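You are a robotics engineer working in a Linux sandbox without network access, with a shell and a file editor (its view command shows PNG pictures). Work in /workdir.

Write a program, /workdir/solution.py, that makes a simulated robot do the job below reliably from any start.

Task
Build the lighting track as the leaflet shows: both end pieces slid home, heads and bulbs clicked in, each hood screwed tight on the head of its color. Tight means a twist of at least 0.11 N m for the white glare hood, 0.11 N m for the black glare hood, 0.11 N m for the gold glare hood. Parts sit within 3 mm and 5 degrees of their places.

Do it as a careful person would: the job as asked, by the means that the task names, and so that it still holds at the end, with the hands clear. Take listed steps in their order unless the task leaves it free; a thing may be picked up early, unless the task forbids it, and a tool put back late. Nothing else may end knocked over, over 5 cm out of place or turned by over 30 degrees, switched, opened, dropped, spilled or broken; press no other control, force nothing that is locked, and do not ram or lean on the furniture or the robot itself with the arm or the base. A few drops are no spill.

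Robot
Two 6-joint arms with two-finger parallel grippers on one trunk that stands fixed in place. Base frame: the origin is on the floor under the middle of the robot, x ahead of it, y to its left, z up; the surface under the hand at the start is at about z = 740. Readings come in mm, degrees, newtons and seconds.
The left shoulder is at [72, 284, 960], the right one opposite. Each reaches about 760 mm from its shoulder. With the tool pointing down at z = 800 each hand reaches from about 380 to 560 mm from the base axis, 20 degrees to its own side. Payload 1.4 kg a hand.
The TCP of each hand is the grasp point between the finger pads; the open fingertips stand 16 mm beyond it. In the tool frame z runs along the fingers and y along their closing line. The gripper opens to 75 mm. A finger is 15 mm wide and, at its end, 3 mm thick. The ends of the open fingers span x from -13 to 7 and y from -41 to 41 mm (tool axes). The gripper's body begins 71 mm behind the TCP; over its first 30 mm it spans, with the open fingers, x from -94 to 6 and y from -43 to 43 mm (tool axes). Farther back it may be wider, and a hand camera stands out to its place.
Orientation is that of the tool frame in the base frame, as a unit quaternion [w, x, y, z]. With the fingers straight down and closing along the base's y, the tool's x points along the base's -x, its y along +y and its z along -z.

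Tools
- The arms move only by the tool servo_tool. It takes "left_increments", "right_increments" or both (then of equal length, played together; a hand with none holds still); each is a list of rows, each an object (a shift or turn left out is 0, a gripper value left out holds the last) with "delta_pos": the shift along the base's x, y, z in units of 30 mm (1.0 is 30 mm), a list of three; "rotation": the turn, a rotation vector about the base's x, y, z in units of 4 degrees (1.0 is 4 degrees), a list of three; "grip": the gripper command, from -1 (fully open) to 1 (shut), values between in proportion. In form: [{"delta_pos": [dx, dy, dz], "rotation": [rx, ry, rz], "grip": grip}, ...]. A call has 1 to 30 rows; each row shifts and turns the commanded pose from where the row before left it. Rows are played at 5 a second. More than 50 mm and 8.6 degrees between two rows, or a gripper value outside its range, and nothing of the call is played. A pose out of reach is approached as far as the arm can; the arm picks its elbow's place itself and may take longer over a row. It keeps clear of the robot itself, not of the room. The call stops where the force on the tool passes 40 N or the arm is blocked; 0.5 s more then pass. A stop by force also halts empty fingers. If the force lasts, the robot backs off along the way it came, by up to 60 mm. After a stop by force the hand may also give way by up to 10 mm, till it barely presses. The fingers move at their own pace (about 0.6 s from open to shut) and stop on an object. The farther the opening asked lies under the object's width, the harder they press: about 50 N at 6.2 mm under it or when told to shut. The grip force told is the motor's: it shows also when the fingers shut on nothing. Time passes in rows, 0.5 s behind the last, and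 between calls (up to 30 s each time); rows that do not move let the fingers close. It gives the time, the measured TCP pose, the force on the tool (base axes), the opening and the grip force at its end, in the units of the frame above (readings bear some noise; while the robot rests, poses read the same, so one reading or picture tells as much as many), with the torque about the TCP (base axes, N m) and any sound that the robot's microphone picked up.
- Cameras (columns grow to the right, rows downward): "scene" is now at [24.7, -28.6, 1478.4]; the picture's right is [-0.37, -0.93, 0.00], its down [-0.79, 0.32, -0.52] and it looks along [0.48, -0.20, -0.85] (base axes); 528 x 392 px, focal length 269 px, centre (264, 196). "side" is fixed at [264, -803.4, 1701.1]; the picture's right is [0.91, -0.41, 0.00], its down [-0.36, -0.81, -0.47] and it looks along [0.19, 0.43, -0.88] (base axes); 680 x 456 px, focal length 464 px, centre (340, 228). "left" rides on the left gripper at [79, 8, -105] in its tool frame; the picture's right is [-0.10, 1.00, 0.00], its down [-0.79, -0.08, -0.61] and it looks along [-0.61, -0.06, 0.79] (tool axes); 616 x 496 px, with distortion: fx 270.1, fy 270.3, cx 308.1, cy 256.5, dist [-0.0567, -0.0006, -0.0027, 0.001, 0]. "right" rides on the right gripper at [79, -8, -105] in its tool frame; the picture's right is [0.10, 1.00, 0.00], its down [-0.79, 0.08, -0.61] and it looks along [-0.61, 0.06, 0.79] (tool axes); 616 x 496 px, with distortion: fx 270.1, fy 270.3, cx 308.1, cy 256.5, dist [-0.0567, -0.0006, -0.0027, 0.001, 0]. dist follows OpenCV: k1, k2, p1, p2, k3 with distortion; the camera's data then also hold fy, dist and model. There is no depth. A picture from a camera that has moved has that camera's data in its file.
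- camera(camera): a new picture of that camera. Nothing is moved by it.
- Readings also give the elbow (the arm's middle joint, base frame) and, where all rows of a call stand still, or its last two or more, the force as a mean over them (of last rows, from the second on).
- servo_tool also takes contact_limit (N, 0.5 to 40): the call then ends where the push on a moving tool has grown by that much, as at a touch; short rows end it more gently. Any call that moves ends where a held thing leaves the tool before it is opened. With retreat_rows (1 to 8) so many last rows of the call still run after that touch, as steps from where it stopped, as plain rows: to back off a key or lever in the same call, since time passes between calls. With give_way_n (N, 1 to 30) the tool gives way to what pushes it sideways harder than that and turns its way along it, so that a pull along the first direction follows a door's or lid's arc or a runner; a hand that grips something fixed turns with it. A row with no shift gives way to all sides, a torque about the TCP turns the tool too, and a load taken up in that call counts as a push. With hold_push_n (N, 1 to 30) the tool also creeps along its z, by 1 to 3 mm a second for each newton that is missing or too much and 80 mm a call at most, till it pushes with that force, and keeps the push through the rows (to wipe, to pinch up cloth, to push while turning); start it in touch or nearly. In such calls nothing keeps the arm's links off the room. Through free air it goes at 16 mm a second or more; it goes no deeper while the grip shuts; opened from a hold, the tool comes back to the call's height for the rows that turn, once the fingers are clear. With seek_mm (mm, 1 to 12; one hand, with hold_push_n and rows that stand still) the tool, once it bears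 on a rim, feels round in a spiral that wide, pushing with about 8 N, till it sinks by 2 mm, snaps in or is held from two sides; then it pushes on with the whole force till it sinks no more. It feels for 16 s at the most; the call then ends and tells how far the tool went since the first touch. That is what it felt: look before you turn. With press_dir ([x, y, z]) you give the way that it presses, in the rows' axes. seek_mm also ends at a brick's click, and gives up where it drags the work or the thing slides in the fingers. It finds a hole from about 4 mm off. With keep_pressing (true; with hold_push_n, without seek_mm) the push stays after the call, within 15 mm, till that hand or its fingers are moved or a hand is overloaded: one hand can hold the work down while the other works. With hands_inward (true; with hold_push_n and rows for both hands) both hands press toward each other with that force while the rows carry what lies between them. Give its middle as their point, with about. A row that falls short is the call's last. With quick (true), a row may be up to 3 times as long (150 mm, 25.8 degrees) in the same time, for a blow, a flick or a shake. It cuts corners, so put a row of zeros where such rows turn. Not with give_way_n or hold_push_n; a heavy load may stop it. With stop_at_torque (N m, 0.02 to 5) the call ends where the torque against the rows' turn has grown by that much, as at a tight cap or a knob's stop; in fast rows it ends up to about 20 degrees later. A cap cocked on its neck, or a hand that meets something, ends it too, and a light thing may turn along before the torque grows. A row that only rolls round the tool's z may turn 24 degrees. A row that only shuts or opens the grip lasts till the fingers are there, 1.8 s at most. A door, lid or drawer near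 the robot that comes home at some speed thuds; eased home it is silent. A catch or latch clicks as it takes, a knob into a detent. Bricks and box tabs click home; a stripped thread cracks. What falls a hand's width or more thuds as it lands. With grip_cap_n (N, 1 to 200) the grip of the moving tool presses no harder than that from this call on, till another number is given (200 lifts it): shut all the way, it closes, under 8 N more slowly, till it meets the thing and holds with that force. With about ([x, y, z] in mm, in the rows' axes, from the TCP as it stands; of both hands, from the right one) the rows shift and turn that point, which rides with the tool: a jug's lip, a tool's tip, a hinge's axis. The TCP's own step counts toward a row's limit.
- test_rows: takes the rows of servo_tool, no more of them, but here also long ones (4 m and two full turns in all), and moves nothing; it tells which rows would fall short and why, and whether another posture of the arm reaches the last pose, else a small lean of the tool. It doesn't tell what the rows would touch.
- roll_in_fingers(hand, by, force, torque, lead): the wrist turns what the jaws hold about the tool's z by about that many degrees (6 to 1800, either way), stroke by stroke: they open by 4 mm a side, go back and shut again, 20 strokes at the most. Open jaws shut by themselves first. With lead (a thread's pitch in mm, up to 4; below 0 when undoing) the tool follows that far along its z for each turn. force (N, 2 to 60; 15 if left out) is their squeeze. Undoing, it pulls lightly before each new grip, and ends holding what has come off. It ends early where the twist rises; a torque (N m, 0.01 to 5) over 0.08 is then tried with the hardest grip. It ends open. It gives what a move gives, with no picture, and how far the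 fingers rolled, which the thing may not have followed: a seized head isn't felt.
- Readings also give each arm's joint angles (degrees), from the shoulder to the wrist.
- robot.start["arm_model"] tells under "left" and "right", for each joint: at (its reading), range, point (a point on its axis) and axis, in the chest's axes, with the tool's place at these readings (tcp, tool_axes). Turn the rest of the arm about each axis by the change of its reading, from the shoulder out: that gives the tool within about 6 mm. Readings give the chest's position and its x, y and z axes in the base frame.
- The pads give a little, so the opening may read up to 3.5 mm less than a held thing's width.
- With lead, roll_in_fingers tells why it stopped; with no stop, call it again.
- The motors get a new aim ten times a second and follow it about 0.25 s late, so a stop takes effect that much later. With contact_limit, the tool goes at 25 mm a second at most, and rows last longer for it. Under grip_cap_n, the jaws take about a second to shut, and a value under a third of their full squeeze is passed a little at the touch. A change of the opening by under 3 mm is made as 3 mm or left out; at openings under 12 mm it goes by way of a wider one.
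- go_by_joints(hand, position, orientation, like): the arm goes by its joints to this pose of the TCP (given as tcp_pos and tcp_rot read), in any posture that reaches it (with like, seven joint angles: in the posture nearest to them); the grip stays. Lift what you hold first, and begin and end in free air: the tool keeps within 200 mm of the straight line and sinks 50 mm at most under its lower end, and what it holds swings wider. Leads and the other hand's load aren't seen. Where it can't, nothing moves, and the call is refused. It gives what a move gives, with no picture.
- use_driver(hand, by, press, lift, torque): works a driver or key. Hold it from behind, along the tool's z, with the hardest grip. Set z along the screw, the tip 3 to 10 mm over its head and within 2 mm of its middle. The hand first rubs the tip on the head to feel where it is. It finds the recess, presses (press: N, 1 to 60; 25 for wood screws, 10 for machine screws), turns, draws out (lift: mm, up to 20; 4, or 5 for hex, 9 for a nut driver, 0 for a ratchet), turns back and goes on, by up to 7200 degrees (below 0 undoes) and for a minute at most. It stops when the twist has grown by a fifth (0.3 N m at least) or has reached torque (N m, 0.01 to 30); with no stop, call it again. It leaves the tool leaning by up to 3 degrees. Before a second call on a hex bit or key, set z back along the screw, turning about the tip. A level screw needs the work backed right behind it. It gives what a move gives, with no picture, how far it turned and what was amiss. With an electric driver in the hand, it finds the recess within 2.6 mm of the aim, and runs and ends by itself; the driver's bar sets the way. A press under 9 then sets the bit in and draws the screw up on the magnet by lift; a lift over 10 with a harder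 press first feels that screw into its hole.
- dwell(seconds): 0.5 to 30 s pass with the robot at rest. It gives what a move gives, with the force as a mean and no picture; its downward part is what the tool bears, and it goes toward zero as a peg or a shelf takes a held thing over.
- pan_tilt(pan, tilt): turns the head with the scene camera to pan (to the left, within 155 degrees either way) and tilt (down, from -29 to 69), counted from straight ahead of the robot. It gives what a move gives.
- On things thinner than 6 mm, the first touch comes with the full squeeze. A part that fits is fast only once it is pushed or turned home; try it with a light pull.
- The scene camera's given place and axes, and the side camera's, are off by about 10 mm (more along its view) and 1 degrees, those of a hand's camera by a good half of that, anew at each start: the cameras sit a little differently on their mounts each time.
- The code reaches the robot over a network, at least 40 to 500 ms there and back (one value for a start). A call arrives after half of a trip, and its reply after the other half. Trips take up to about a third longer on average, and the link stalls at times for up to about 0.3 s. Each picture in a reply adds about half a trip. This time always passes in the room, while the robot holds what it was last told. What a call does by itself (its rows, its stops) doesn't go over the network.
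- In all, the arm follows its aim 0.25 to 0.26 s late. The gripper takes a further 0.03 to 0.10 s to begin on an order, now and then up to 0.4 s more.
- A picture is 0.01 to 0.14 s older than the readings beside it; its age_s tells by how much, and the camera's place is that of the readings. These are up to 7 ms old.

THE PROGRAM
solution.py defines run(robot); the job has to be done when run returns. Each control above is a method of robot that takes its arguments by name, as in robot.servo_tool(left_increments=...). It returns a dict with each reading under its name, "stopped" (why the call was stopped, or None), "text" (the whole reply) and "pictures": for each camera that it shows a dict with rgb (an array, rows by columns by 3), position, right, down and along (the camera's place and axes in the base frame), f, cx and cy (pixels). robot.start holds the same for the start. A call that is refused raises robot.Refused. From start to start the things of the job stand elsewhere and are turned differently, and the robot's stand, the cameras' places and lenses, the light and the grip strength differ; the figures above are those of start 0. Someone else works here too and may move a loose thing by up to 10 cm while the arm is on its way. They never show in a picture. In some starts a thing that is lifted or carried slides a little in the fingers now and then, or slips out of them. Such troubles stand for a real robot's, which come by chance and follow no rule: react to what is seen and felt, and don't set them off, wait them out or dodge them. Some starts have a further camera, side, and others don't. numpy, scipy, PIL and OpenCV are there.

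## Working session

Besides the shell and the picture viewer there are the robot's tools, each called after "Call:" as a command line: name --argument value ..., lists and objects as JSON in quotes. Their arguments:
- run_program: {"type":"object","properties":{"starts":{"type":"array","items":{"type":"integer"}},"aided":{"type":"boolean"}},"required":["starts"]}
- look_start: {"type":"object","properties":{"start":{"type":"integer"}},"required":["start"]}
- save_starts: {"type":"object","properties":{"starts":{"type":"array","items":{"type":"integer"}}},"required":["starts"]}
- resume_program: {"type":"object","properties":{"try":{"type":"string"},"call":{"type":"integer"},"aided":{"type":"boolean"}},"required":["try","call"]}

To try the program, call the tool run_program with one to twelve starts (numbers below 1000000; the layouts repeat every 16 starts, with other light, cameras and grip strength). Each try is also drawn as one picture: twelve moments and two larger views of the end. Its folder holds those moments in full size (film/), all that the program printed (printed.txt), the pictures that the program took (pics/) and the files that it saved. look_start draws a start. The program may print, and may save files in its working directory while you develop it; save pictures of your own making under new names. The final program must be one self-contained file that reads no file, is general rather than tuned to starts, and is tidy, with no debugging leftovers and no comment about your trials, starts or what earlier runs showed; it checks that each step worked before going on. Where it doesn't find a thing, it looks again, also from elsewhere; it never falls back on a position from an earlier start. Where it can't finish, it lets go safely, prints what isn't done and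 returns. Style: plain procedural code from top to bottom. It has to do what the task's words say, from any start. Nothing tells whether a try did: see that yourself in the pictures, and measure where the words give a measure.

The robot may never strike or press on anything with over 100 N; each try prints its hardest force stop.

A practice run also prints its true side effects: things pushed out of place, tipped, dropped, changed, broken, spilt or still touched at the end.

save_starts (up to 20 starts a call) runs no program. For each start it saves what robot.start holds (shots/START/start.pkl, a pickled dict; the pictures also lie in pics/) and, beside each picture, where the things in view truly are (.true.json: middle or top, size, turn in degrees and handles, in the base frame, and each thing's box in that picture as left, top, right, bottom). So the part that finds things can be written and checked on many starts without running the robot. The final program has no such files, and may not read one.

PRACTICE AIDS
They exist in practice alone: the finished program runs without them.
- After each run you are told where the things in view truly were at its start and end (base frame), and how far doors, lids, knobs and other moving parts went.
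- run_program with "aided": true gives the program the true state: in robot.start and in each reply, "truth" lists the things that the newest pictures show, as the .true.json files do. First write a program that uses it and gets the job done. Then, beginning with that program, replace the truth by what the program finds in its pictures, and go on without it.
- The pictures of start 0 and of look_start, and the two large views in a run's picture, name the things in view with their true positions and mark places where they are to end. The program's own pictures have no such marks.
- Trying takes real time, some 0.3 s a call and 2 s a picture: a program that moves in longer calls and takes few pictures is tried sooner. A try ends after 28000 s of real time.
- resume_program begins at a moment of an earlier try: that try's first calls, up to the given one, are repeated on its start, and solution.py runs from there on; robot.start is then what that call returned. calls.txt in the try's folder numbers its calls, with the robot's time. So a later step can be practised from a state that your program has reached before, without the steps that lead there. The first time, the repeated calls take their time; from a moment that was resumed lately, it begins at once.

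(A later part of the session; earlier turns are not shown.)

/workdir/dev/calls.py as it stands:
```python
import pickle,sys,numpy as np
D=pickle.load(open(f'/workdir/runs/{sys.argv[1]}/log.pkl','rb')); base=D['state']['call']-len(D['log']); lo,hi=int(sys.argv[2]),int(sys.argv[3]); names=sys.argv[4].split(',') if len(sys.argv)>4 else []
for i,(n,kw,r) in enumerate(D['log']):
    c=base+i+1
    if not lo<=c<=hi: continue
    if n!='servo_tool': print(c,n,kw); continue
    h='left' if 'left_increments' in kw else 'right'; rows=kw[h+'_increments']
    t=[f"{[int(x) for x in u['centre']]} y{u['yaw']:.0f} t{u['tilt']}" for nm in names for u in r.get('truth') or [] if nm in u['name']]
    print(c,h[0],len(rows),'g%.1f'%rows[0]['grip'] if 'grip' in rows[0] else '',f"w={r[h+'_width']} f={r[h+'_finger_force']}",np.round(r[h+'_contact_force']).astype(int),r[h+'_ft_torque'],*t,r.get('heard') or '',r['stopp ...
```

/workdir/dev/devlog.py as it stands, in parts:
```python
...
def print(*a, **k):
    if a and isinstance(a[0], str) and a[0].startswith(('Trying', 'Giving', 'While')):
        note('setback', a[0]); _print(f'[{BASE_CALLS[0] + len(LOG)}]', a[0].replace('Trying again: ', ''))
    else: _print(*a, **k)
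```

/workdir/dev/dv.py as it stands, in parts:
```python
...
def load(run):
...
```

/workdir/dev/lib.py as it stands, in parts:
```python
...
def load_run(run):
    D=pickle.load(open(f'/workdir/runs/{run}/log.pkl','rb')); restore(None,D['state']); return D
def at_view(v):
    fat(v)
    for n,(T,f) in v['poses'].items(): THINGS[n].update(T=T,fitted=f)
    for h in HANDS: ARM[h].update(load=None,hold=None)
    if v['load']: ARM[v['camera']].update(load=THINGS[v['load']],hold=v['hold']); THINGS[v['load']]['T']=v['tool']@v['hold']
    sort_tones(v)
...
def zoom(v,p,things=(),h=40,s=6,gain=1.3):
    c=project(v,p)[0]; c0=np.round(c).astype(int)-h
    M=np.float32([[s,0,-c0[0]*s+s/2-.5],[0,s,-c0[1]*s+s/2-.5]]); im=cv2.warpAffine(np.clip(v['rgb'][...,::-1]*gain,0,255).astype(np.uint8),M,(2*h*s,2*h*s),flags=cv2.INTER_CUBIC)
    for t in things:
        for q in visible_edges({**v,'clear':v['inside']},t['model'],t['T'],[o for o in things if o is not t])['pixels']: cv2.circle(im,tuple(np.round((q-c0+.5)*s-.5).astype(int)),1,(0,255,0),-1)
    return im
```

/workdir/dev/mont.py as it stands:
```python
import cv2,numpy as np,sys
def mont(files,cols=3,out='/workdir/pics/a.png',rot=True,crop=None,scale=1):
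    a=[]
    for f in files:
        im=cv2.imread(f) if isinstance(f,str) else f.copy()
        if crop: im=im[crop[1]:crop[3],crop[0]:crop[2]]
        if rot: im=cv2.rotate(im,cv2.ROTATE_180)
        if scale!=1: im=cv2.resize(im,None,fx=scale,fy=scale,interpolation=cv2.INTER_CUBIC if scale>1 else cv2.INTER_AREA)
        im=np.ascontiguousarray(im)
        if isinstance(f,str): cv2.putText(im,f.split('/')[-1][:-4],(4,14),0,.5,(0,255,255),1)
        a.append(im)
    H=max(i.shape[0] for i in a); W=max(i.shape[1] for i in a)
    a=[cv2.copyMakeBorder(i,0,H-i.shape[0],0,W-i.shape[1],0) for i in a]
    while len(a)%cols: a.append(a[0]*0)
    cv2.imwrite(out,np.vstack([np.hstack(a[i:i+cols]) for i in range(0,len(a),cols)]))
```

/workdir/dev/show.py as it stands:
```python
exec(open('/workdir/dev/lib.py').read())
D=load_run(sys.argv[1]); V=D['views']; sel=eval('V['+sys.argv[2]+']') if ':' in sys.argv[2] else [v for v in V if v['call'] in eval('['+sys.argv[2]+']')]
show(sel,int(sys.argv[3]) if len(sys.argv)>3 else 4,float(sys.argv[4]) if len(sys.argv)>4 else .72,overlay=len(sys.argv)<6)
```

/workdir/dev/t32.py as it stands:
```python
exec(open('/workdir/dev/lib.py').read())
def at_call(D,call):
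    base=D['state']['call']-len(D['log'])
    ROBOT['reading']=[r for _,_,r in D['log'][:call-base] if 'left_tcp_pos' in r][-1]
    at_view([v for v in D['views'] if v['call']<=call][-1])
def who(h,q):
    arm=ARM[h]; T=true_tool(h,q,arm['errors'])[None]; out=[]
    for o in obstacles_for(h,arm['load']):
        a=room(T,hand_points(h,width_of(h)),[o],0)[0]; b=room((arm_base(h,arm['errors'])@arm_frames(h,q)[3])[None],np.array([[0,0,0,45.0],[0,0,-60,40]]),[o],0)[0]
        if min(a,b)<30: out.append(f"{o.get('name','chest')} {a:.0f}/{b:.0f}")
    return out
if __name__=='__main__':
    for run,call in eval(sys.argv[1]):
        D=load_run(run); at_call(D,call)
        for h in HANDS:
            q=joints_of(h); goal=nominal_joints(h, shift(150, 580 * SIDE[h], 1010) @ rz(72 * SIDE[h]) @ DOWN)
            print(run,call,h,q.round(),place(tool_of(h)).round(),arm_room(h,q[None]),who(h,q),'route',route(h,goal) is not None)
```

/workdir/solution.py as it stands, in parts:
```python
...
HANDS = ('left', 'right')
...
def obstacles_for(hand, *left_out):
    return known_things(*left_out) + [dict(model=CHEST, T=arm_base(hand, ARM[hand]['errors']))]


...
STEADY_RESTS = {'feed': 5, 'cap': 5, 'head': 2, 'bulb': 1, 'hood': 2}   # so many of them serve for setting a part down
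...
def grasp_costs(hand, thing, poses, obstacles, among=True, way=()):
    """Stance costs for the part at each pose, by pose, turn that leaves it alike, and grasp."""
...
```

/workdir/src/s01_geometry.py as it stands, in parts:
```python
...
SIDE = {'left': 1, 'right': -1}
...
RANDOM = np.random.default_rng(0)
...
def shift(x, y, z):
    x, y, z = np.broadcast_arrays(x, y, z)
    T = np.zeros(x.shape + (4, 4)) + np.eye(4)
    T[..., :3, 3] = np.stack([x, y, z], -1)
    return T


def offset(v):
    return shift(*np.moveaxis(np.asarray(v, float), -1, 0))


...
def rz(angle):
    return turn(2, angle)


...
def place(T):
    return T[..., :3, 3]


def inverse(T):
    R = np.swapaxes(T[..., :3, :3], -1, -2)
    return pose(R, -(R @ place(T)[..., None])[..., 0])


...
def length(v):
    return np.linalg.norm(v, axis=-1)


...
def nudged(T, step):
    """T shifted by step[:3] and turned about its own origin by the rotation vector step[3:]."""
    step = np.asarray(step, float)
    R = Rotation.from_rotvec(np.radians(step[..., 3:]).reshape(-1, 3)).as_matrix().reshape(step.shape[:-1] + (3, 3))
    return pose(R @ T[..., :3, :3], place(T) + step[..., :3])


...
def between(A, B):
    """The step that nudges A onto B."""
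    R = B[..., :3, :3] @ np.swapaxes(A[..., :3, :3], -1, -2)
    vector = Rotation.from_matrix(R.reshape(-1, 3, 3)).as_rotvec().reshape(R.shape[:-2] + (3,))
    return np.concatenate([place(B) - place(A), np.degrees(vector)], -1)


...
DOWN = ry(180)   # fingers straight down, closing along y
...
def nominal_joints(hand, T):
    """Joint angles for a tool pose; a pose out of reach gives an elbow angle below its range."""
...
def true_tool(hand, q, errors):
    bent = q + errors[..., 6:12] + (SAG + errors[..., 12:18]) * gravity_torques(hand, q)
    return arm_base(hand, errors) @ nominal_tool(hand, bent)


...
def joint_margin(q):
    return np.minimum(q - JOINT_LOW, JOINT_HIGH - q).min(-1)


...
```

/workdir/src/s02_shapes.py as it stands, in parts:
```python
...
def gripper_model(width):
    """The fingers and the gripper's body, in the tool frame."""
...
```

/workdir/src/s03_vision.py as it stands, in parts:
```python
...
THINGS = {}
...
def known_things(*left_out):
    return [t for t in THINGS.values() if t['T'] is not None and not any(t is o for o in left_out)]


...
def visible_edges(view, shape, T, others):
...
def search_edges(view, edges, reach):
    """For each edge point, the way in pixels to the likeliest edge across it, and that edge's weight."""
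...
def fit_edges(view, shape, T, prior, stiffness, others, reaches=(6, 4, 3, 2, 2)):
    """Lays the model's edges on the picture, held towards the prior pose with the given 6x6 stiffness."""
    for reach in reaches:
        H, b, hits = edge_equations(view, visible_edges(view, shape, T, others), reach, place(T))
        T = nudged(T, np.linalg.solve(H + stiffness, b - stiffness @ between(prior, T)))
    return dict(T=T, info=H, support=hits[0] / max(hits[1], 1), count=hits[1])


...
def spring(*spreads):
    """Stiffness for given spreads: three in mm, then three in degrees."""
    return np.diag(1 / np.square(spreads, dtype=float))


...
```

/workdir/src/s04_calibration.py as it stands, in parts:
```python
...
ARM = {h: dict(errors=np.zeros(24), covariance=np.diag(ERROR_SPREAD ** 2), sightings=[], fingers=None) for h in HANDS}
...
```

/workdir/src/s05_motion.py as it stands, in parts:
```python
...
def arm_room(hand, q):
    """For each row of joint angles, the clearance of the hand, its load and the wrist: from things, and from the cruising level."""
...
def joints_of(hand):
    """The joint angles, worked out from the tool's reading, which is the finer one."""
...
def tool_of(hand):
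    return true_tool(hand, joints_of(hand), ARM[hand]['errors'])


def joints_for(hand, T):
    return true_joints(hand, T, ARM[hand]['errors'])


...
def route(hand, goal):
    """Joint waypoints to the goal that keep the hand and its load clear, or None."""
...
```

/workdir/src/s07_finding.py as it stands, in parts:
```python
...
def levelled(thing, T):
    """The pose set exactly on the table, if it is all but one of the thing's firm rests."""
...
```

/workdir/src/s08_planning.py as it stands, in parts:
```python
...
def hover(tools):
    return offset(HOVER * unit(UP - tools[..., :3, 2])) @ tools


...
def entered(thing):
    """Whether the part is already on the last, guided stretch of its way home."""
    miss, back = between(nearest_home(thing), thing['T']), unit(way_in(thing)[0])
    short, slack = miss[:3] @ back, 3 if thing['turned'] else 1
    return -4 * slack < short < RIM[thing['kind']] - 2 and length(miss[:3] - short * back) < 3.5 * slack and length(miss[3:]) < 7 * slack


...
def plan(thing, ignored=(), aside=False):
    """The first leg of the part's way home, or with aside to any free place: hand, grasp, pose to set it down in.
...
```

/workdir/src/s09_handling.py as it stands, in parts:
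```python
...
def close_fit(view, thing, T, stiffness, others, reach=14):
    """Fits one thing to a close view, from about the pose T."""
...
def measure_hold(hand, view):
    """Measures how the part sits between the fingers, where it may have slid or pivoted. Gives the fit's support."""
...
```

```bash
cd /workdir; export OMP_NUM_THREADS=1; cat > dev/t33.py <<'E'
exec(open('/workdir/dev/t32.py').read().split("if __name__")[0])
np.set_printoptions(precision=0)
D=load_run('026_start6'); at_call(D,194); h='right'; q=joints_of(h); goal=nominal_joints(h, shift(150, 580 * SIDE[h], 1010) @ rz(72 * SIDE[h]) @ DOWN)
print(goal,arm_room(h,goal[None]),who(h,goal))
T=tool_of(h)
for z in (10,20,30,60,100):
    qq=joints_for(h,shift(0,0,z)@T); print(z,qq,arm_room(h,qq[None]),who(h,qq))
for f in np.linspace(0,1,11):
    x=qq+(goal-qq)*f; print(f.round(1),place(true_tool(h,x,ARM[h]['errors'])),arm_room(h,x[None]),who(h,x))
D=load_run('026_start2'); at_call(D,325); th=THINGS['gold head']; leg=plan(th); h=leg['hand']; g=joints_for(h,hover(th['T']@leg['grasp'])); print(g,place(th['T']),arm_room(h,g[None]),who(h,g),route(h,g) is not None)
at_call(D,241); h='right'; print(ARM[h]['load'] and ARM[h]['load']['name'])
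E
python dev/t33.py; python dev/calls.py 026_start2 230 260 "black track" | cut -c1-150
```

```text
[-72.  15.  81.  84.  90.  -0.] [[40. 40.]] []
10 [ 48.  28. 110. -11. 105.  10.] [[20. 40.]] ['white head 20/40']
20 [ 48.  27. 109.  -9. 105.  10.] [[25. 40.]] ['white head 25/40']
30 [ 48.  26. 108.  -6. 105.  10.] [[35. 40.]] []
60 [ 48.  23. 104.  -0. 105.  10.] [[40. 40.]] []
100 [ 48.  20.  99.   8. 105.  10.] [[40. 40.]] []
0.0 [427.  68. 966.] [[40. 40.]] []
0.1 [479. -23. 963.] [[40. 40.]] []
0.2 [ 508. -120.  961.] [[40. 40.]] []
0.3 [ 515. -218.  960.] [[40. 40.]] []
0.4 [ 499. -311.  961.] [[40. 40.]] []
0.5 [ 465. -394.  964.] [[40. 40.]] []
0.6 [ 415. -464.  969.] [[40. 40.]] []
0.7 [ 354. -517.  975.] [[40. 40.]] []
0.8 [ 287. -553.  983.] [[40. 40.]] []
0.9 [ 219. -572.  994.] [[40. 40.]] []
1.0 [ 153. -574. 1007.] [[40. 40.]] []
[ 23.  33. 114.  37.  51.  80.] [280. -10. 766.] [[20. 13.]] ['black head 20/40', 'gold head 24/40'] False
black head
230 r 1 g-1.0 w=74.9 f=0.0 [ 0 -3  0] [0.04, -0.07, 0.03] [523, 0, 768] y1 t84  
231 l 26  w=74.5 f=0.1 [-1 -4 -1] [0.07, 0.02, 0.07] [523, 0, 768] y1 t84  
232 r 26  w=74.9 f=0.1 [3 1 0] [-0.06, -0.09, 0.04] [523, 0, 768] y1 t84  
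233 camera {'camera': 'right'}
234 r 8  w=74.9 f=0.1 [1 0 0] [-0.07, -0.02, 0.04] [523, 0, 768] y1 t84  
235 camera {'camera': 'right'}
236 r 7  w=74.9 f=0.1 [5 1 0] [0.04, 0.06, 0.05] [523, 0, 768] y1 t84  
237 r 6  w=74.9 f=0.1 [-4 -1  0] [0.09, -0.01, 0.0] [523, 0, 768] y1 t84  
238 r 5  w=74.9 f=0.0 [-4 -1  0] [0.08, -0.02, -0.05] [523, 0, 768] y1 t84  
239 r 1 g1.0 w=57.4 f=50.0 [-2  1  0] [0.09, 0.04, -0.03] [523, 0, 768] y1 t84  
240 r 10  w=57.4 f=50.0 [-10  -1   0] [0.05, -0.04, -0.01] [529, -14, 821] y2 t83  
241 camera {'camera': 'right'}
242 r 5  w=57.4 f=49.8 [-7 -1 -1] [0.05, -0.02, 0.0] [528, -15, 818] y2 t82  
243 camera {'camera': 'right'}
244 r 5  w=57.4 f=49.8 [ 8  3 -4] [0.05, 0.04, -0.01] [523, -17, 809] y1 t82  
245 r 6  w=57.4 f=50.6 [-5  0 -3] [0.28, -0.84, -0.01] [541, -13, 820] y2 t83  
246 camera {'camera': 'right'}
247 r 5  w=57.4 f=50.1 [-5 -1 -3] [0.3, -0.77, 0.01] [541, -13, 818] y2 t83  
248 camera {'camera': 'right'}
249 r 5  w=57.4 f=50.0 [-8 -2 -1] [0.32, -0.85, -0.05] [543, -14, 818] y2 t82  
250 camera {'camera': 'right'}
251 r 5  w=57.4 f=50.4 [ 4  2 -6] [0.29, -0.79, 0.02] [543, -14, 812] y2 t82  
252 camera {'camera': 'right'}
253 r 29  w=57.4 f=49.7 [0 0 0] [0.0, 0.04, 0.01] [276, -22, 819] y58 t71  
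254 r 7  w=57.4 f=50.2 [-2 -1 -1] [-0.11, -0.04, -0.04] [297, -20, 816] y60 t72  
255 camera {'camera': 'right'}
256 r 8  w=57.4 f=49.4 [ 0 -1  1] [-0.08, -0.07, 0.02] [287, -13, 771] y60 t73  
257 r 6  w=57.4 f=49.8 [0 0 2] [-0.15, -0.02, 0.05] [285, -12, 766] y60 t74  
258 r 1 g-1.0 w=74.5 f=0.2 [2 0 1] [-0.11, -0.01, 0.01] [285, -12, 766] y60 t74  
259 r 10  w=74.5 f=0.1 [ 1  1 -4] [0.01, -0.02, -0.02] [285, -12, 766] y60 t74  
260 camera {'camera': 'right'}
```

```bash
cd /workdir; export OMP_NUM_THREADS=1; cat > dev/t33.py <<'E'
exec(open('/workdir/dev/t32.py').read().split("if __name__")[0])
np.set_printoptions(precision=0)
def prof(h,W):
    dense = np.vstack([np.linspace(a, b, int(abs(b - a).max() / 2.5) + 2) for a, b in zip(W, W[1:])]); R=arm_room(h,dense); print(R[:,0]); print(R[:,1]); i=R[:,0].argmin(); print(who(h,dense[i]), joint_margin(np.array(W)))
D=load_run('026_start6'); at_call(D,194); h='right'; q=joints_of(h); goal=nominal_joints(h, shift(150, 580 * SIDE[h], 1010) @ rz(72 * SIDE[h]) @ DOWN)
up=lambda q,z:joints_for(h,shift(0,0,z)@true_tool(h,q,ARM[h]['errors']))
prof(h,[q,up(q,60),up(goal,60),goal]); print(up(goal,30),up(goal,60))
D=load_run('026_start2'); at_call(D,325); th=THINGS['gold head']; leg=plan(th); h=leg['hand']; g=joints_for(h,hover(th['T']@leg['grasp'])); q=joints_of(h)
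prof(h,[q,up(q,60),up(g,60),g])
E
python dev/t33.py
```

```text
[17. 20. 29. 40. 40. 40. 40. 40. 40. 40. 40. 40. 40. 40. 40. 40. 40. 40. 40. 40. 40. 40. 40. 40. 40. 40. 40. 40. 40. 40. 40. 40. 40. 40. 40. 40. 40. 40. 40. 40. 40. 40.
 40. 40. 40. 40. 40. 40. 40. 40. 40. 40. 40. 40. 40. 40. 40. 40. 40. 40. 40. 40. 40. 40.]
[40. 40. 40. 40. 40. 40. 40. 40. 40. 40. 40. 40. 40. 40. 40. 40. 40. 40. 40. 40. 40. 40. 40. 40. 40. 40. 40. 40. 40. 40. 40. 40. 40. 40. 40. 40. 40. 40. 40. 40. 40. 40.
 40. 40. 40. 40. 40. 40. 40. 40. 40. 40. 40. 40. 40. 40. 40. 40. 40. 40. 40. 40. 40. 40.]
['white head 17/40'] [ 65.  71. -12.   4.]
[-72.  16.  72.  92.  90.  -0.] [-72.  19.  61. 100.  90.   0.]
[40. 40. 40. 40. 40. 40. 40. 40. 40. 40. 40. 40. 40. 40. 40. 40. 40. 40. 40. 40. 40. 40. 40. 40. 40. 40. 40. 40. 40. 40. 40. 40. 40. 40. 40. 40. 40. 40. 40. 40. 40. 40.
 40. 40. 40. 40. 40. 34. 34. 25. 20. 19. 19. 20.]
[40. 40. 40. 40. 40. 40. 40. 40. 40. 40. 40. 40. 40. 40. 40. 40. 40. 40. 40. 40. 40. 40. 40. 40. 40. 40. 40. 40. 40. 40. 40. 40. 40. 40. 40. 40. 40. 40. 40. 40. 40. 40.
 40. 40. 40. 40. 40. 40. 40. 40. 40. 37. 25. 13.]
['black head 19/40'] [  4. -12.  38.  38.]
```

```bash
cd /workdir; export OMP_NUM_THREADS=1; python dev/show.py 026_start0 "266,272,158,214" 2 1.0
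```

```text
(no output)
```

View /workdir/pics/a.png

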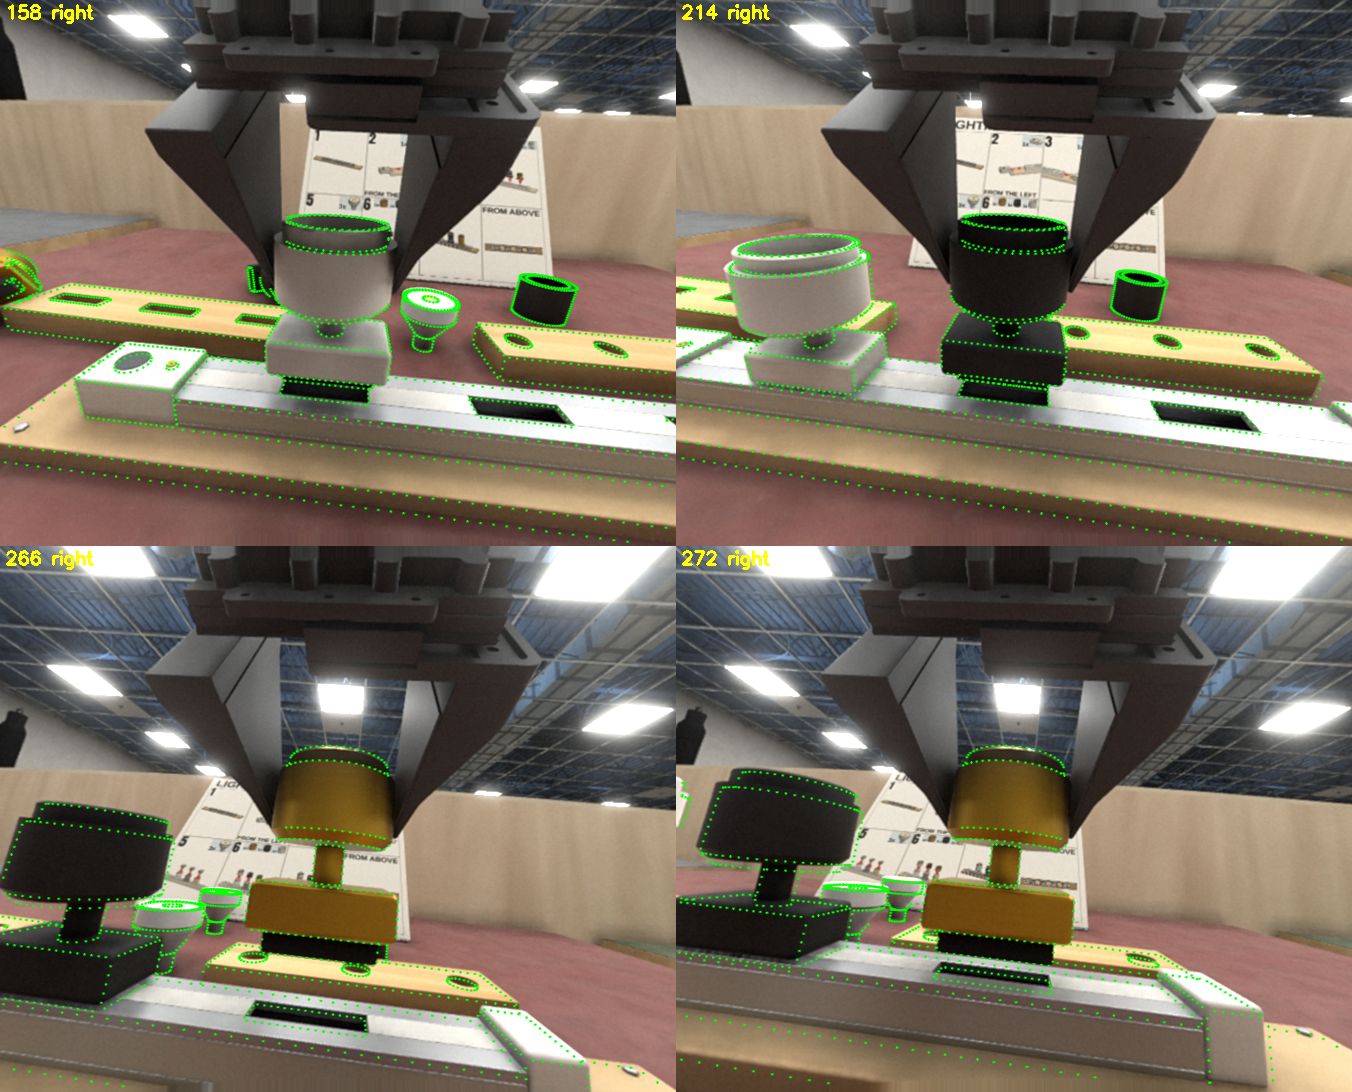

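```bash
cd /workdir; export OMP_NUM_THREADS=1; cat > dev/t34.py <<'E'
exec(open('/workdir/dev/lib.py').read())
np.set_printoptions(precision=1,sign=' ')
D=load_run('026_start3'); ims=[]
v=[v for v in D['views'] if v['call']==250][0]; at_view(v); h='left'; th=THINGS['gold head']; measure_hold(h,v); T0=th['T']
fing=dict(model=gripper_model(v['width']),T=v['tool']); bare={**v,'clear':v['inside']}
def sharp(T):
    e=visible_edges(bare,th['model'],T,[fing]); m,w=search_edges(bare,e,2); return (np.sqrt(w)*np.exp(-.5*(m/.6)**2)).mean()
res=[]
for i in range(150):
    T=nudged(T0,RANDOM.normal(0,1,6)*[1.5,1.5,2.5,2,2,6]); f=fit_edges(bare,th['model'],T,T,spring(3,3,3,4,4,5),[fing],(4,3,2,2,1.5)); res.append((sharp(f['T']),f['support'],f['T']))
res.sort(key=lambda r:-r[0]); print('now',sharp(T0))
for r in res[:60:5]: print(round(r[0],3),round(r[1],2),between(T0,r[2]))
th['T']=res[0][2]; ims=[cv2.rotate(zoom(v,place(th['T']),[th,fing],h=95,s=4,gain=1.1),cv2.ROTATE_180)]
for c in (231,233,236):
    v=[v for v in D['views'] if v['call']<=c][-1]; at_view(v); print(v['call'],v['load'],between(v['poses']['gold head'][0],THINGS['gold head']['T']),THINGS['gold head']['T'][2,:3]*57.3,[(u['centre'],u['yaw'],u['tilt']) for u in v['truth'] if 'gold track' in u['name']])
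v=[v for v in D['views'] if v['call']<=233 and not v['load']][-1]; at_view(v); ims.append(cv2.rotate(zoom(v,place(th['T']),[th],h=95,s=4,gain=1.1),cv2.ROTATE_180))
mont(ims,2,rot=False)
E
python dev/t34.py
```

```text
now 0.5706252741137875
0.592 0.87 [ 0.   0.4 -0.4  0.6  0.4  1.6]
0.488 0.8 [ 0.5 -1.  -0.2 -2.5 -0.3  8.5]
0.434 0.79 [-0.1 -1.  -1.  -1.4  1.2  4.1]
0.425 0.71 [-2.2  0.7  2.8  1.6  1.3  6.1]
0.407 0.76 [ 0.3 -0.4  1.6 -0.7 -0.4  5.6]
0.385 0.79 [-0.6  0.  -1.6  0.3  1.7 -1.7]
0.368 0.69 [-0.4 -0.2  2.9  1.3  0.2  0.1]
0.36 0.69 [-1.  -0.   3.7  0.5  0.6 -8.8]
0.333 0.61 [-0.3 -0.2  2.   2.4 -3.   6.6]
0.322 0.64 [ 0.  -1.4  2.4 -3.1 -1.2  3. ]
0.318 0.61 [-1.7 -0.   1.3  0.7 -3.1 -4.5]
0.307 0.5 [ 0.2 -0.5 -4.3  0.2 -1.7  6.3]
230 None [ 0.  0.  0.  0.  0.  0.] [  0.   55.1  15.8] [([587.0, 369.0, 766.0], -33.0, 74)]
232 None [ 0.  0.  0.  0.  0.  0.] [-0.  55.2 15.4] [([587.0, 369.0, 766.0], -33.0, 74)]
236 gold head [-17.8   2.6  46.9  -0.2   1.3   0.2] [  0.2  54.9  16.3] [([569.0, 372.0, 812.0], -33.0, 73)]
```

View /workdir/pics/a.png

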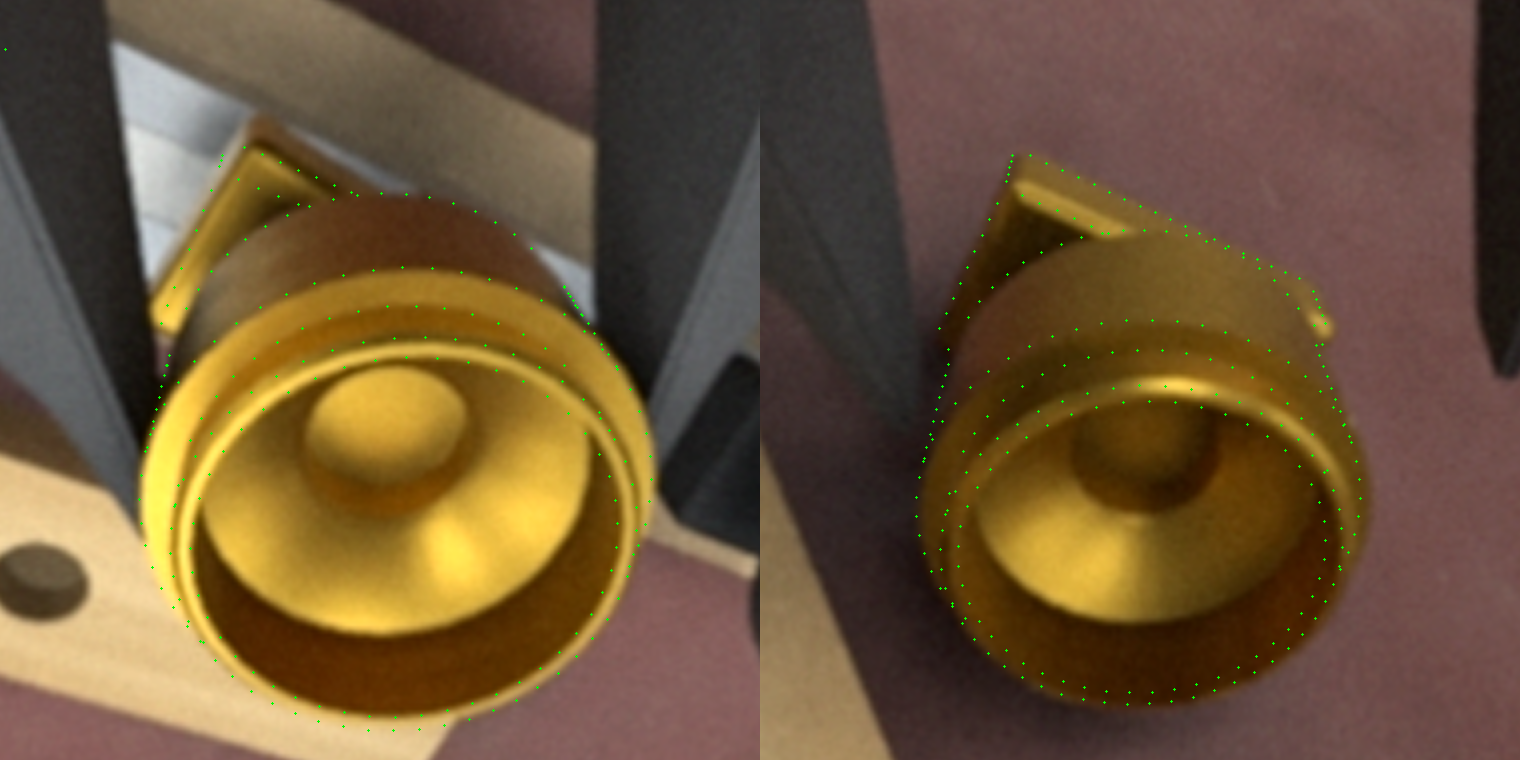

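```bash
cd /workdir; export OMP_NUM_THREADS=1; cat > dev/tru.py <<'E'
def tname(n): return 'spot bulb' if n.startswith('bulb') and 'block' not in n else n if 'block' in n else n.replace(' head',' track head').replace(' hood',' glare hood')
def truth_frame(D):
    final={}
    for _,_,r in D['log']:
        for t in r.get('truth') or []: final[t['name']]=t
    fe,ca=[np.array(final[n]['centre']) for n in ('power feed','end cap')]
    yaw=np.degrees(np.arctan2(-(fe-ca)[0],(fe-ca)[1])); TT=offset((fe*193.1+ca*210.2)/403.3*[1,1,0]+[0,0,740])@rz(yaw)
    return TT@inverse(THINGS['track']['T'])
def truth_near(v,th,T):
    c=[u for u in v['truth'] if u['name']==tname(th['name'])]
    return min(c,key=lambda u:length(np.array(u['centre'])-place(T))) if c else None
E
cat > dev/t35.py <<'E'
# all inspections against the truth
exec(open('/workdir/dev/lib.py').read()); exec(open('/workdir/dev/tru.py').read())
np.set_printoptions(precision=1,sign=' ')
for run in sys.argv[1:]:
    D=load_run(run); F=truth_frame(D); legs=[n for n in D['notes'] if n[1]=='leg']; seen=set()
    for n,nx in zip(legs,legs[1:]+[(1e9,)]):
        for v in [v for v in D['views'] if n[0]<v['call']<=nx[0]][:2]:
            if v['load'] or v['poses'][n[2]][0] is None or v['camera']!=n[3]: continue
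            at_view(v); th=THINGS[n[2]]
            if entered(th): continue
            flat = np.allclose(levelled(th, shift(0, 0, 1) @ th['T']), th['T'], atol=0.2)
            fit=close_fit(v,th,th['T'],spring(4,4,1.5,.7,.7,5) if flat else spring(4,4,2,3,3,4),known_things(th))
            u=truth_near(v,th,F@th['T'])
            if not u: print(run,v['call'],'no truth',th['name'],round(fit['support'],2),round(fit['purity'],2)); continue
            e0,e1=[place(F@T)-u['centre'] for T in (th['T'],fit['T'])]
            if fit['support']<.62 or fit['purity']<.6 or length(e1)>4.5: print(run[4:],v['call'],n[3][0],n[2],'lean %.0f sup %.2f pur %.2f'%(n[6],fit['support'],fit['purity']),'before',e0,'after',e1,'flat' if flat else '')
E
python dev/t35.py 026_start0 026_start1 026_start2 026_start3 026_start6 026_start14
```

```text
start0 93 r end cap lean 45 sup 0.90 pur 0.96 before [ 1.3 -1.4 -0.7] after [ 0.2 -4.9 -0.3] 
start0 176 r black head lean 39 sup 0.60 pur 0.93 before [-2.  -0.5 -0.3] after [-0.6 -1.7 -0.4] flat
start0 338 r bulb 1 lean 40 sup 0.75 pur 0.36 before [-0.2 -1.5 -0.1] after [ 0.   0.1 -0. ] 
start0 346 r bulb 1 lean 40 sup 0.83 pur 0.47 before [ 0.2 -0.6  0.5] after [-0.4 -2.6  0.1] flat
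start0 348 r bulb 1 lean 40 sup 0.80 pur 0.46 before [-0.4 -2.6  0.1] after [ 0.1 -2.2  0.1] 
start0 470 r white hood lean 25 sup 0.03 pur -0.83 before [ 82.8 -34.4   0. ] after [ 72.5 -34.1  -0.8] flat
start1 122 l white head lean 38 sup 0.81 pur 0.39 before [-1.9  1.1 -0.3] after [-3.2 -2.1  0.4] flat
start1 129 l white head lean 38 sup 0.84 pur 0.44 before [-3.3 -2.5 -0.3] after [-2.7 -1.   0.1] flat
start1 131 l white head lean 38 sup 0.87 pur 0.22 before [-2.7 -1.   0.1] after [-3.3 -3.  -0.9] 
start1 138 l white head lean 38 sup 0.87 pur 0.44 before [-3.4 -2.9 -0.3] after [-2.9 -0.2  0.3] flat
start1 140 l white head lean 38 sup 0.89 pur 0.15 before [-2.9 -0.2  0.3] after [-3.7 -3.1 -0.5] 
start1 147 l white head lean 38 sup 0.86 pur 0.57 before [-3.3 -2.9 -0.3] after [-2.8 -0.8  0.9] flat
start1 149 l white head lean 38 sup 0.90 pur 0.25 before [-2.8 -0.8  0.9] after [-3.7 -2.8 -0.5] 
start1 156 l white head lean 38 sup 0.85 pur 0.54 before [-4.9 -2.7 -0.3] after [-2.9 -0.7  0.1] flat
start1 158 l white head lean 38 sup 0.88 pur 0.27 before [-2.9 -0.7  0.1] after [-2.9 -2.6 -0.3] 
start1 165 l white head lean 38 sup 0.83 pur 0.43 before [-3.8 -2.4 -0.3] after [-3.1 -0.5 -0. ] flat
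start1 167 l white head lean 38 sup 0.92 pur -0.02 before [-3.1 -0.5 -0. ] after [-3.2 -2.9  0.1] 
start1 174 l white head lean 38 sup 0.85 pur 0.46 before [-3.1 -2.7 -0.3] after [-3.1 -0.6  0. ] flat
start1 176 l white head lean 38 sup 0.88 pur 0.22 before [-3.1 -0.6  0. ] after [-3.5 -3.3 -0.4] 
start1 183 l white head lean 38 sup 0.81 pur 0.26 before [-3.3 -2.4 -0.3] after [-2.9 -0.5  0.8] flat
start1 190 l white head lean 38 sup 0.85 pur 0.50 before [-3.3 -4.  -0.3] after [-2.8 -0.7 -0. ] flat
start1 192 l white head lean 38 sup 0.88 pur 0.09 before [-2.8 -0.7 -0. ] after [-3.5 -3.2 -0.2] 
start1 199 l white head lean 38 sup 0.88 pur 0.52 before [-3.3 -2.5 -0.3] after [-2.5 -1.   0.3] flat
start1 201 l white head lean 38 sup 0.93 pur 0.20 before [-2.5 -1.   0.3] after [-3.4 -2.7 -0.2] 
start1 208 l white head lean 38 sup 0.86 pur 0.44 before [-4.3 -2.7 -0.3] after [-3.  -0.7  0.2] flat
start1 210 l white head lean 38 sup 0.91 pur 0.26 before [-3.  -0.7  0.2] after [-3.1 -2.6 -0.6] 
start1 217 l white head lean 38 sup 0.85 pur 0.56 before [-3.5 -2.5 -0.3] after [-3.3 -0.7  0.1] flat
start1 219 l white head lean 38 sup 0.91 pur 0.13 before [-3.3 -0.7  0.1] after [-3.3 -2.3 -0.4] 
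start2 460 l white hood lean 0 sup 0.99 pur 1.00 before [ 1.3 -3.2  0. ] after [ 0.1 -4.8  0.2] flat
start3 173 l black head lean 19 sup 0.64 pur 0.94 before [ 2.6 -1.9 -0.1] after [ 3.5 -3.2  0.1] flat
start3 232 l gold head lean 29 sup 0.58 pur 0.91 before [ 1.5 -1.5 -0.8] after [ 1.5 -2.1 -0.7] 
start3 438 l bulb 1 lean 20 sup 0.80 pur 0.90 before [ 1.5 -0.6  0.5] after [ 3.6 -3.5  1.7] flat
start3 440 l bulb 1 lean 20 sup 0.73 pur 0.87 before [ 3.6 -3.5  1.7] after [ 5.  -4.6  1.5] 
start14 191 l white head lean 59 sup 0.75 pur -0.32 before [ 0.2  1.5 -0.3] after [ 0.3 -0.6  2.6] flat
start14 198 l white head lean 59 sup 0.77 pur -0.03 before [ 2.1 -1.7 -0.3] after [ 0.5 -0.7  2.3] flat
start14 205 l white head lean 59 sup 0.70 pur -0.32 before [ 3.3 -2.1 -0.3] after [ 3.8 -2.9  1.1] flat
start14 212 l white head lean 59 sup 0.71 pur -0.20 before [ 3.1 -1.6 -0.3] after [ 3.1 -0.4  1. ] flat
start14 219 l white head lean 59 sup 0.78 pur -0.16 before [ 2.7 -1.7 -0.3] after [ 2.7 -0.1  0.6] flat
start14 226 l white head lean 59 sup 0.74 pur -0.27 before [ 3.4 -2.2 -0.3] after [ 3.2  0.3  0.7] flat
start14 233 l white head lean 59 sup 0.75 pur -0.22 before [ 2.8 -1.8 -0.3] after [ 2.8  2.2  0.9] flat
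start14 240 l white head lean 59 sup 0.75 pur -0.36 before [ 2.2 -2.7 -0.3] after [ 3.  -1.4  1.1] flat
start14 247 l white head lean 59 sup 0.80 pur -0.33 before [ 3.  -2.1 -0.3] after [ 3.8 -1.6  0.7] flat
start14 254 l white head lean 59 sup 0.78 pur -0.22 before [ 2.6 -2.5 -0.3] after [ 3.5 -1.5  0.6] flat
start14 261 l white head lean 59 sup 0.77 pur -0.27 before [ 1.9 -2.3 -0.3] after [ 0.5 -0.4  2.1] flat
start14 268 l white head lean 59 sup 0.81 pur -0.07 before [ 2.  -1.8 -0.3] after [-0.2 -2.2  2.4] flat
```

```bash
cd /workdir; export OMP_NUM_THREADS=1; python - <<'E'
import sys; sys.path.insert(0,'dev'); from mont import mont
import cv2,json,glob
ims=[]
for s in (8,2,6):
    f=glob.glob(f'shots/{s}/pics/*scene.png')[0]; ims.append(cv2.resize(cv2.imread(f),None,fx=1.3,fy=1.3))
mont(ims,2,rot=False)
import numpy as np
for s in range(16):
    T={}
    for f in glob.glob(f'shots/{s}/pics/*.true.json'):
        J=json.load(open(f)); J=J if isinstance(J,list) else J.get('things',J)
        for t in J:
            if 'centre' in t: T[(t['name'],round(t['centre'][0]),round(t['centre'][1]))]=t
    far=[(k[0].replace('track ','').replace('glare ',''),k[1],k[2],round(min(np.hypot(k[1]-60,k[2]-300),np.hypot(k[1]-60,k[2]+300))),t['yaw'],t['tilt']) for k,t in T.items() if 'block' not in k[0] and 'leaflet' not in k[0]]
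    print(s,len(far),[f for f in far if f[3]>585 or (f[5]>5 and 'head' not in f[0])])
E
```

```text
0 11 [('end cap', 605, -658, 652, 122.0, 0), ('black head', 663, -86, 640, -49.0, 74), ('spot bulb', 699, -237, 642, 111.0, 0), ('black hood', 666, -425, 619, -151.0, 0)]
1 11 [('black head', 660, 369, 604, 97.0, 87), ('spot bulb', 726, -80, 701, -12.0, 0), ('spot bulb', 662, -202, 610, -144.0, 0), ('spot bulb', 611, -23, 617, 30.0, 0), ('black hood', 596, -563, 597, -160.0, 0)]
2 11 [('spot bulb', 687, -246, 629, -99.0, 67), ('white hood', 664, -380, 609, -88.0, 0)]
3 11 [('spot bulb', 626, -115, 595, -33.0, 0)]
4 11 [('spot bulb', 622, 49, 616, -131.0, 0)]
5 11 [('gold head', 641, 473, 606, -6.0, 74)]
6 11 [('white head', 636, -50, 628, 11.0, 74), ('spot bulb', 621, -225, 566, -93.0, 67)]
7 11 [('white hood', 646, -75, 628, 69.0, 0)]
8 11 [('end cap', 745, -94, 715, -12.0, 0), ('spot bulb', 776, -358, 718, -143.0, 0), ('black hood', 700, 57, 685, 5.0, 0)]
9 11 [('power feed', 499, 796, 662, -18.0, 0), ('black head', 613, 592, 625, -36.0, 74)]
10 11 [('black hood', 607, -69, 594, 66.0, 0)]
11 11 [('white head', 697, 156, 653, -151.0, 74), ('spot bulb', 730, -225, 674, 12.0, 0), ('black hood', 706, -83, 681, 124.0, 0)]
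12 11 [('white hood', 652, -179, 604, -4.0, 0), ('black hood', 600, -35, 602, 14.0, 0)]
13 11 [('black head', 644, 222, 589, 20.0, 74), ('spot bulb', 645, -23, 647, -57.0, 0), ('spot bulb', 642, -118, 610, 152.0, 0), ('white hood', 714, -255, 656, 26.0, 0)]
14 11 [('spot bulb', 596, 35, 598, -146.0, 0)]
15 11 [('end cap', 612, -63, 601, -4.0, 0), ('gold head', 652, 278, 592, -74.0, 74), ('white hood', 659, 95, 633, 72.0, 0)]
```

View /workdir/pics/a.png

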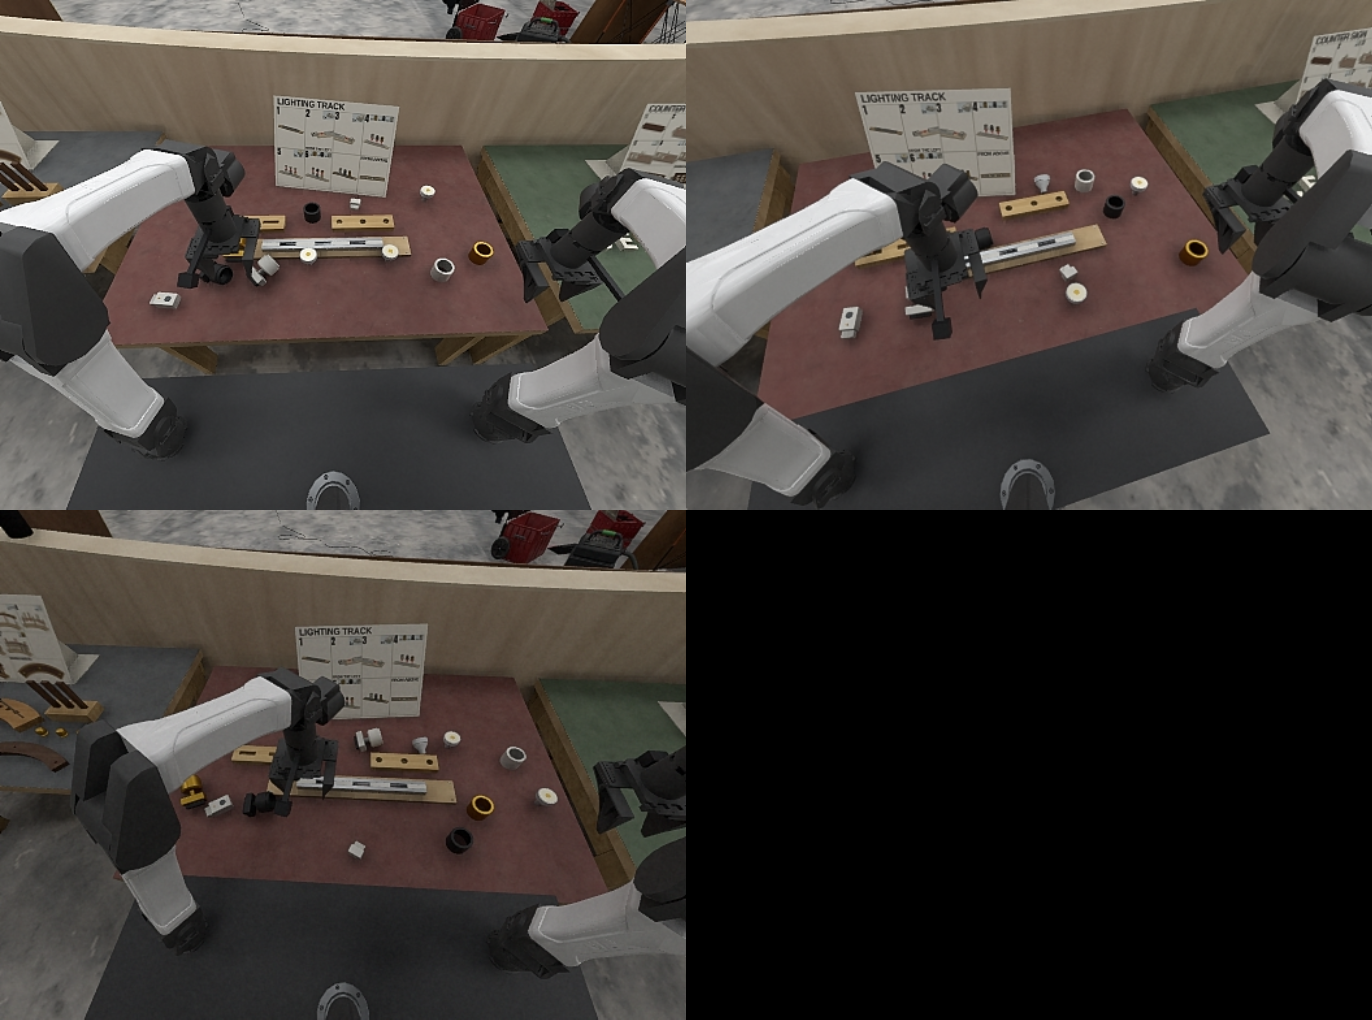

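```bash
cd /workdir; for r in runs/026_*; do echo $r $(tail -1 $r/printed.txt) $(stat -c %y $r/ck_survey.pkl | cut -c12-19) $(stat -c %y $r/log.pkl | cut -c12-19) $(stat -c %y $r/solution.py | cut -c12-19) $(tail -1 $r/calls.txt | cut -c1-60); done; export OMP_NUM_THREADS=1; cat > dev/t36.py <<'E'
exec(open('/workdir/dev/lib.py').read())
D=load_run('026_start2'); v=[v for v in D['views'] if v['call']<=413][-1]; at_view(v); th=THINGS['bulb 2']
print(th['T'])
for h in HANDS:
    for obs in (obstacles_for(h,th),[]):
        c=grasp_costs(h,th,th['T'][None],obs)[0]; print(h,len(obs),c.min(),(c<np.inf).sum())
t0=time.time(); STEADY_RESTS['bulb']=2; print(plan(th),time.time()-t0)
E
python dev/t36.py
```

```text
runs/026_start0 real 2704 s, cpu 86 s, 117 views 02:30:45 03:12:15 02:27:11 836 1649.9 s servo_tool
runs/026_start1 real 652 s, cpu 50 s, 73 views 02:30:18 02:38:33 02:27:40 221 458.2 s servo_tool
runs/026_start14 real 780 s, cpu 60 s, 82 views 02:30:00 02:40:12 02:27:10 270 520.7 s servo_tool
runs/026_start2 real 2472 s, cpu 316 s, 149 views 02:30:04 03:08:24 02:27:11 633 1544.6 s servo_tool
runs/026_start3 real 1309 s, cpu 70 s, 84 views 02:30:11 02:49:01 02:27:11 442 834.3 s servo_tool
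runs/026_start6 real 639 s, cpu 57 s, 45 views 02:30:35 02:38:24 02:27:44 206 429.3 s servo_tool
[[   0.07   -0.41    0.91  679.01]
 [   0.99   -0.06   -0.11 -244.82]
 [   0.1     0.91    0.4   758.57]
 [   0.      0.      0.      1.  ]]
left 15 inf 0
left 0 inf 0
right 15 0.7604001863922529 17
right 0 0.7604001863922529 17
{'hand': 'right', 'grasp': array([[-0.  ,  1.  , -0.  ,  0.  ],
       [-0.26, -0.  , -0.97,  9.18],
       [-0.97,  0.  ,  0.26, 16.04],
       [ 0.  ,  0.  ,  0.  ,  1.  ]]), 'width': np.int64(50), 'rest': array([[  -0.87,   -0.2 ,    0.46,  280.  ],
       [   0.5 ,   -0.35,    0.79, -190.  ],
       [   0.  ,    0.91,    0.4 ,  758.62],
       [   0.  ,    0.  ,    0.  ,    1.  ]]), 'index': (np.int64(1), np.int64(18), np.int64(14)), 'cost': np.float64(7.622020522064744)} 13.182718276977539
```

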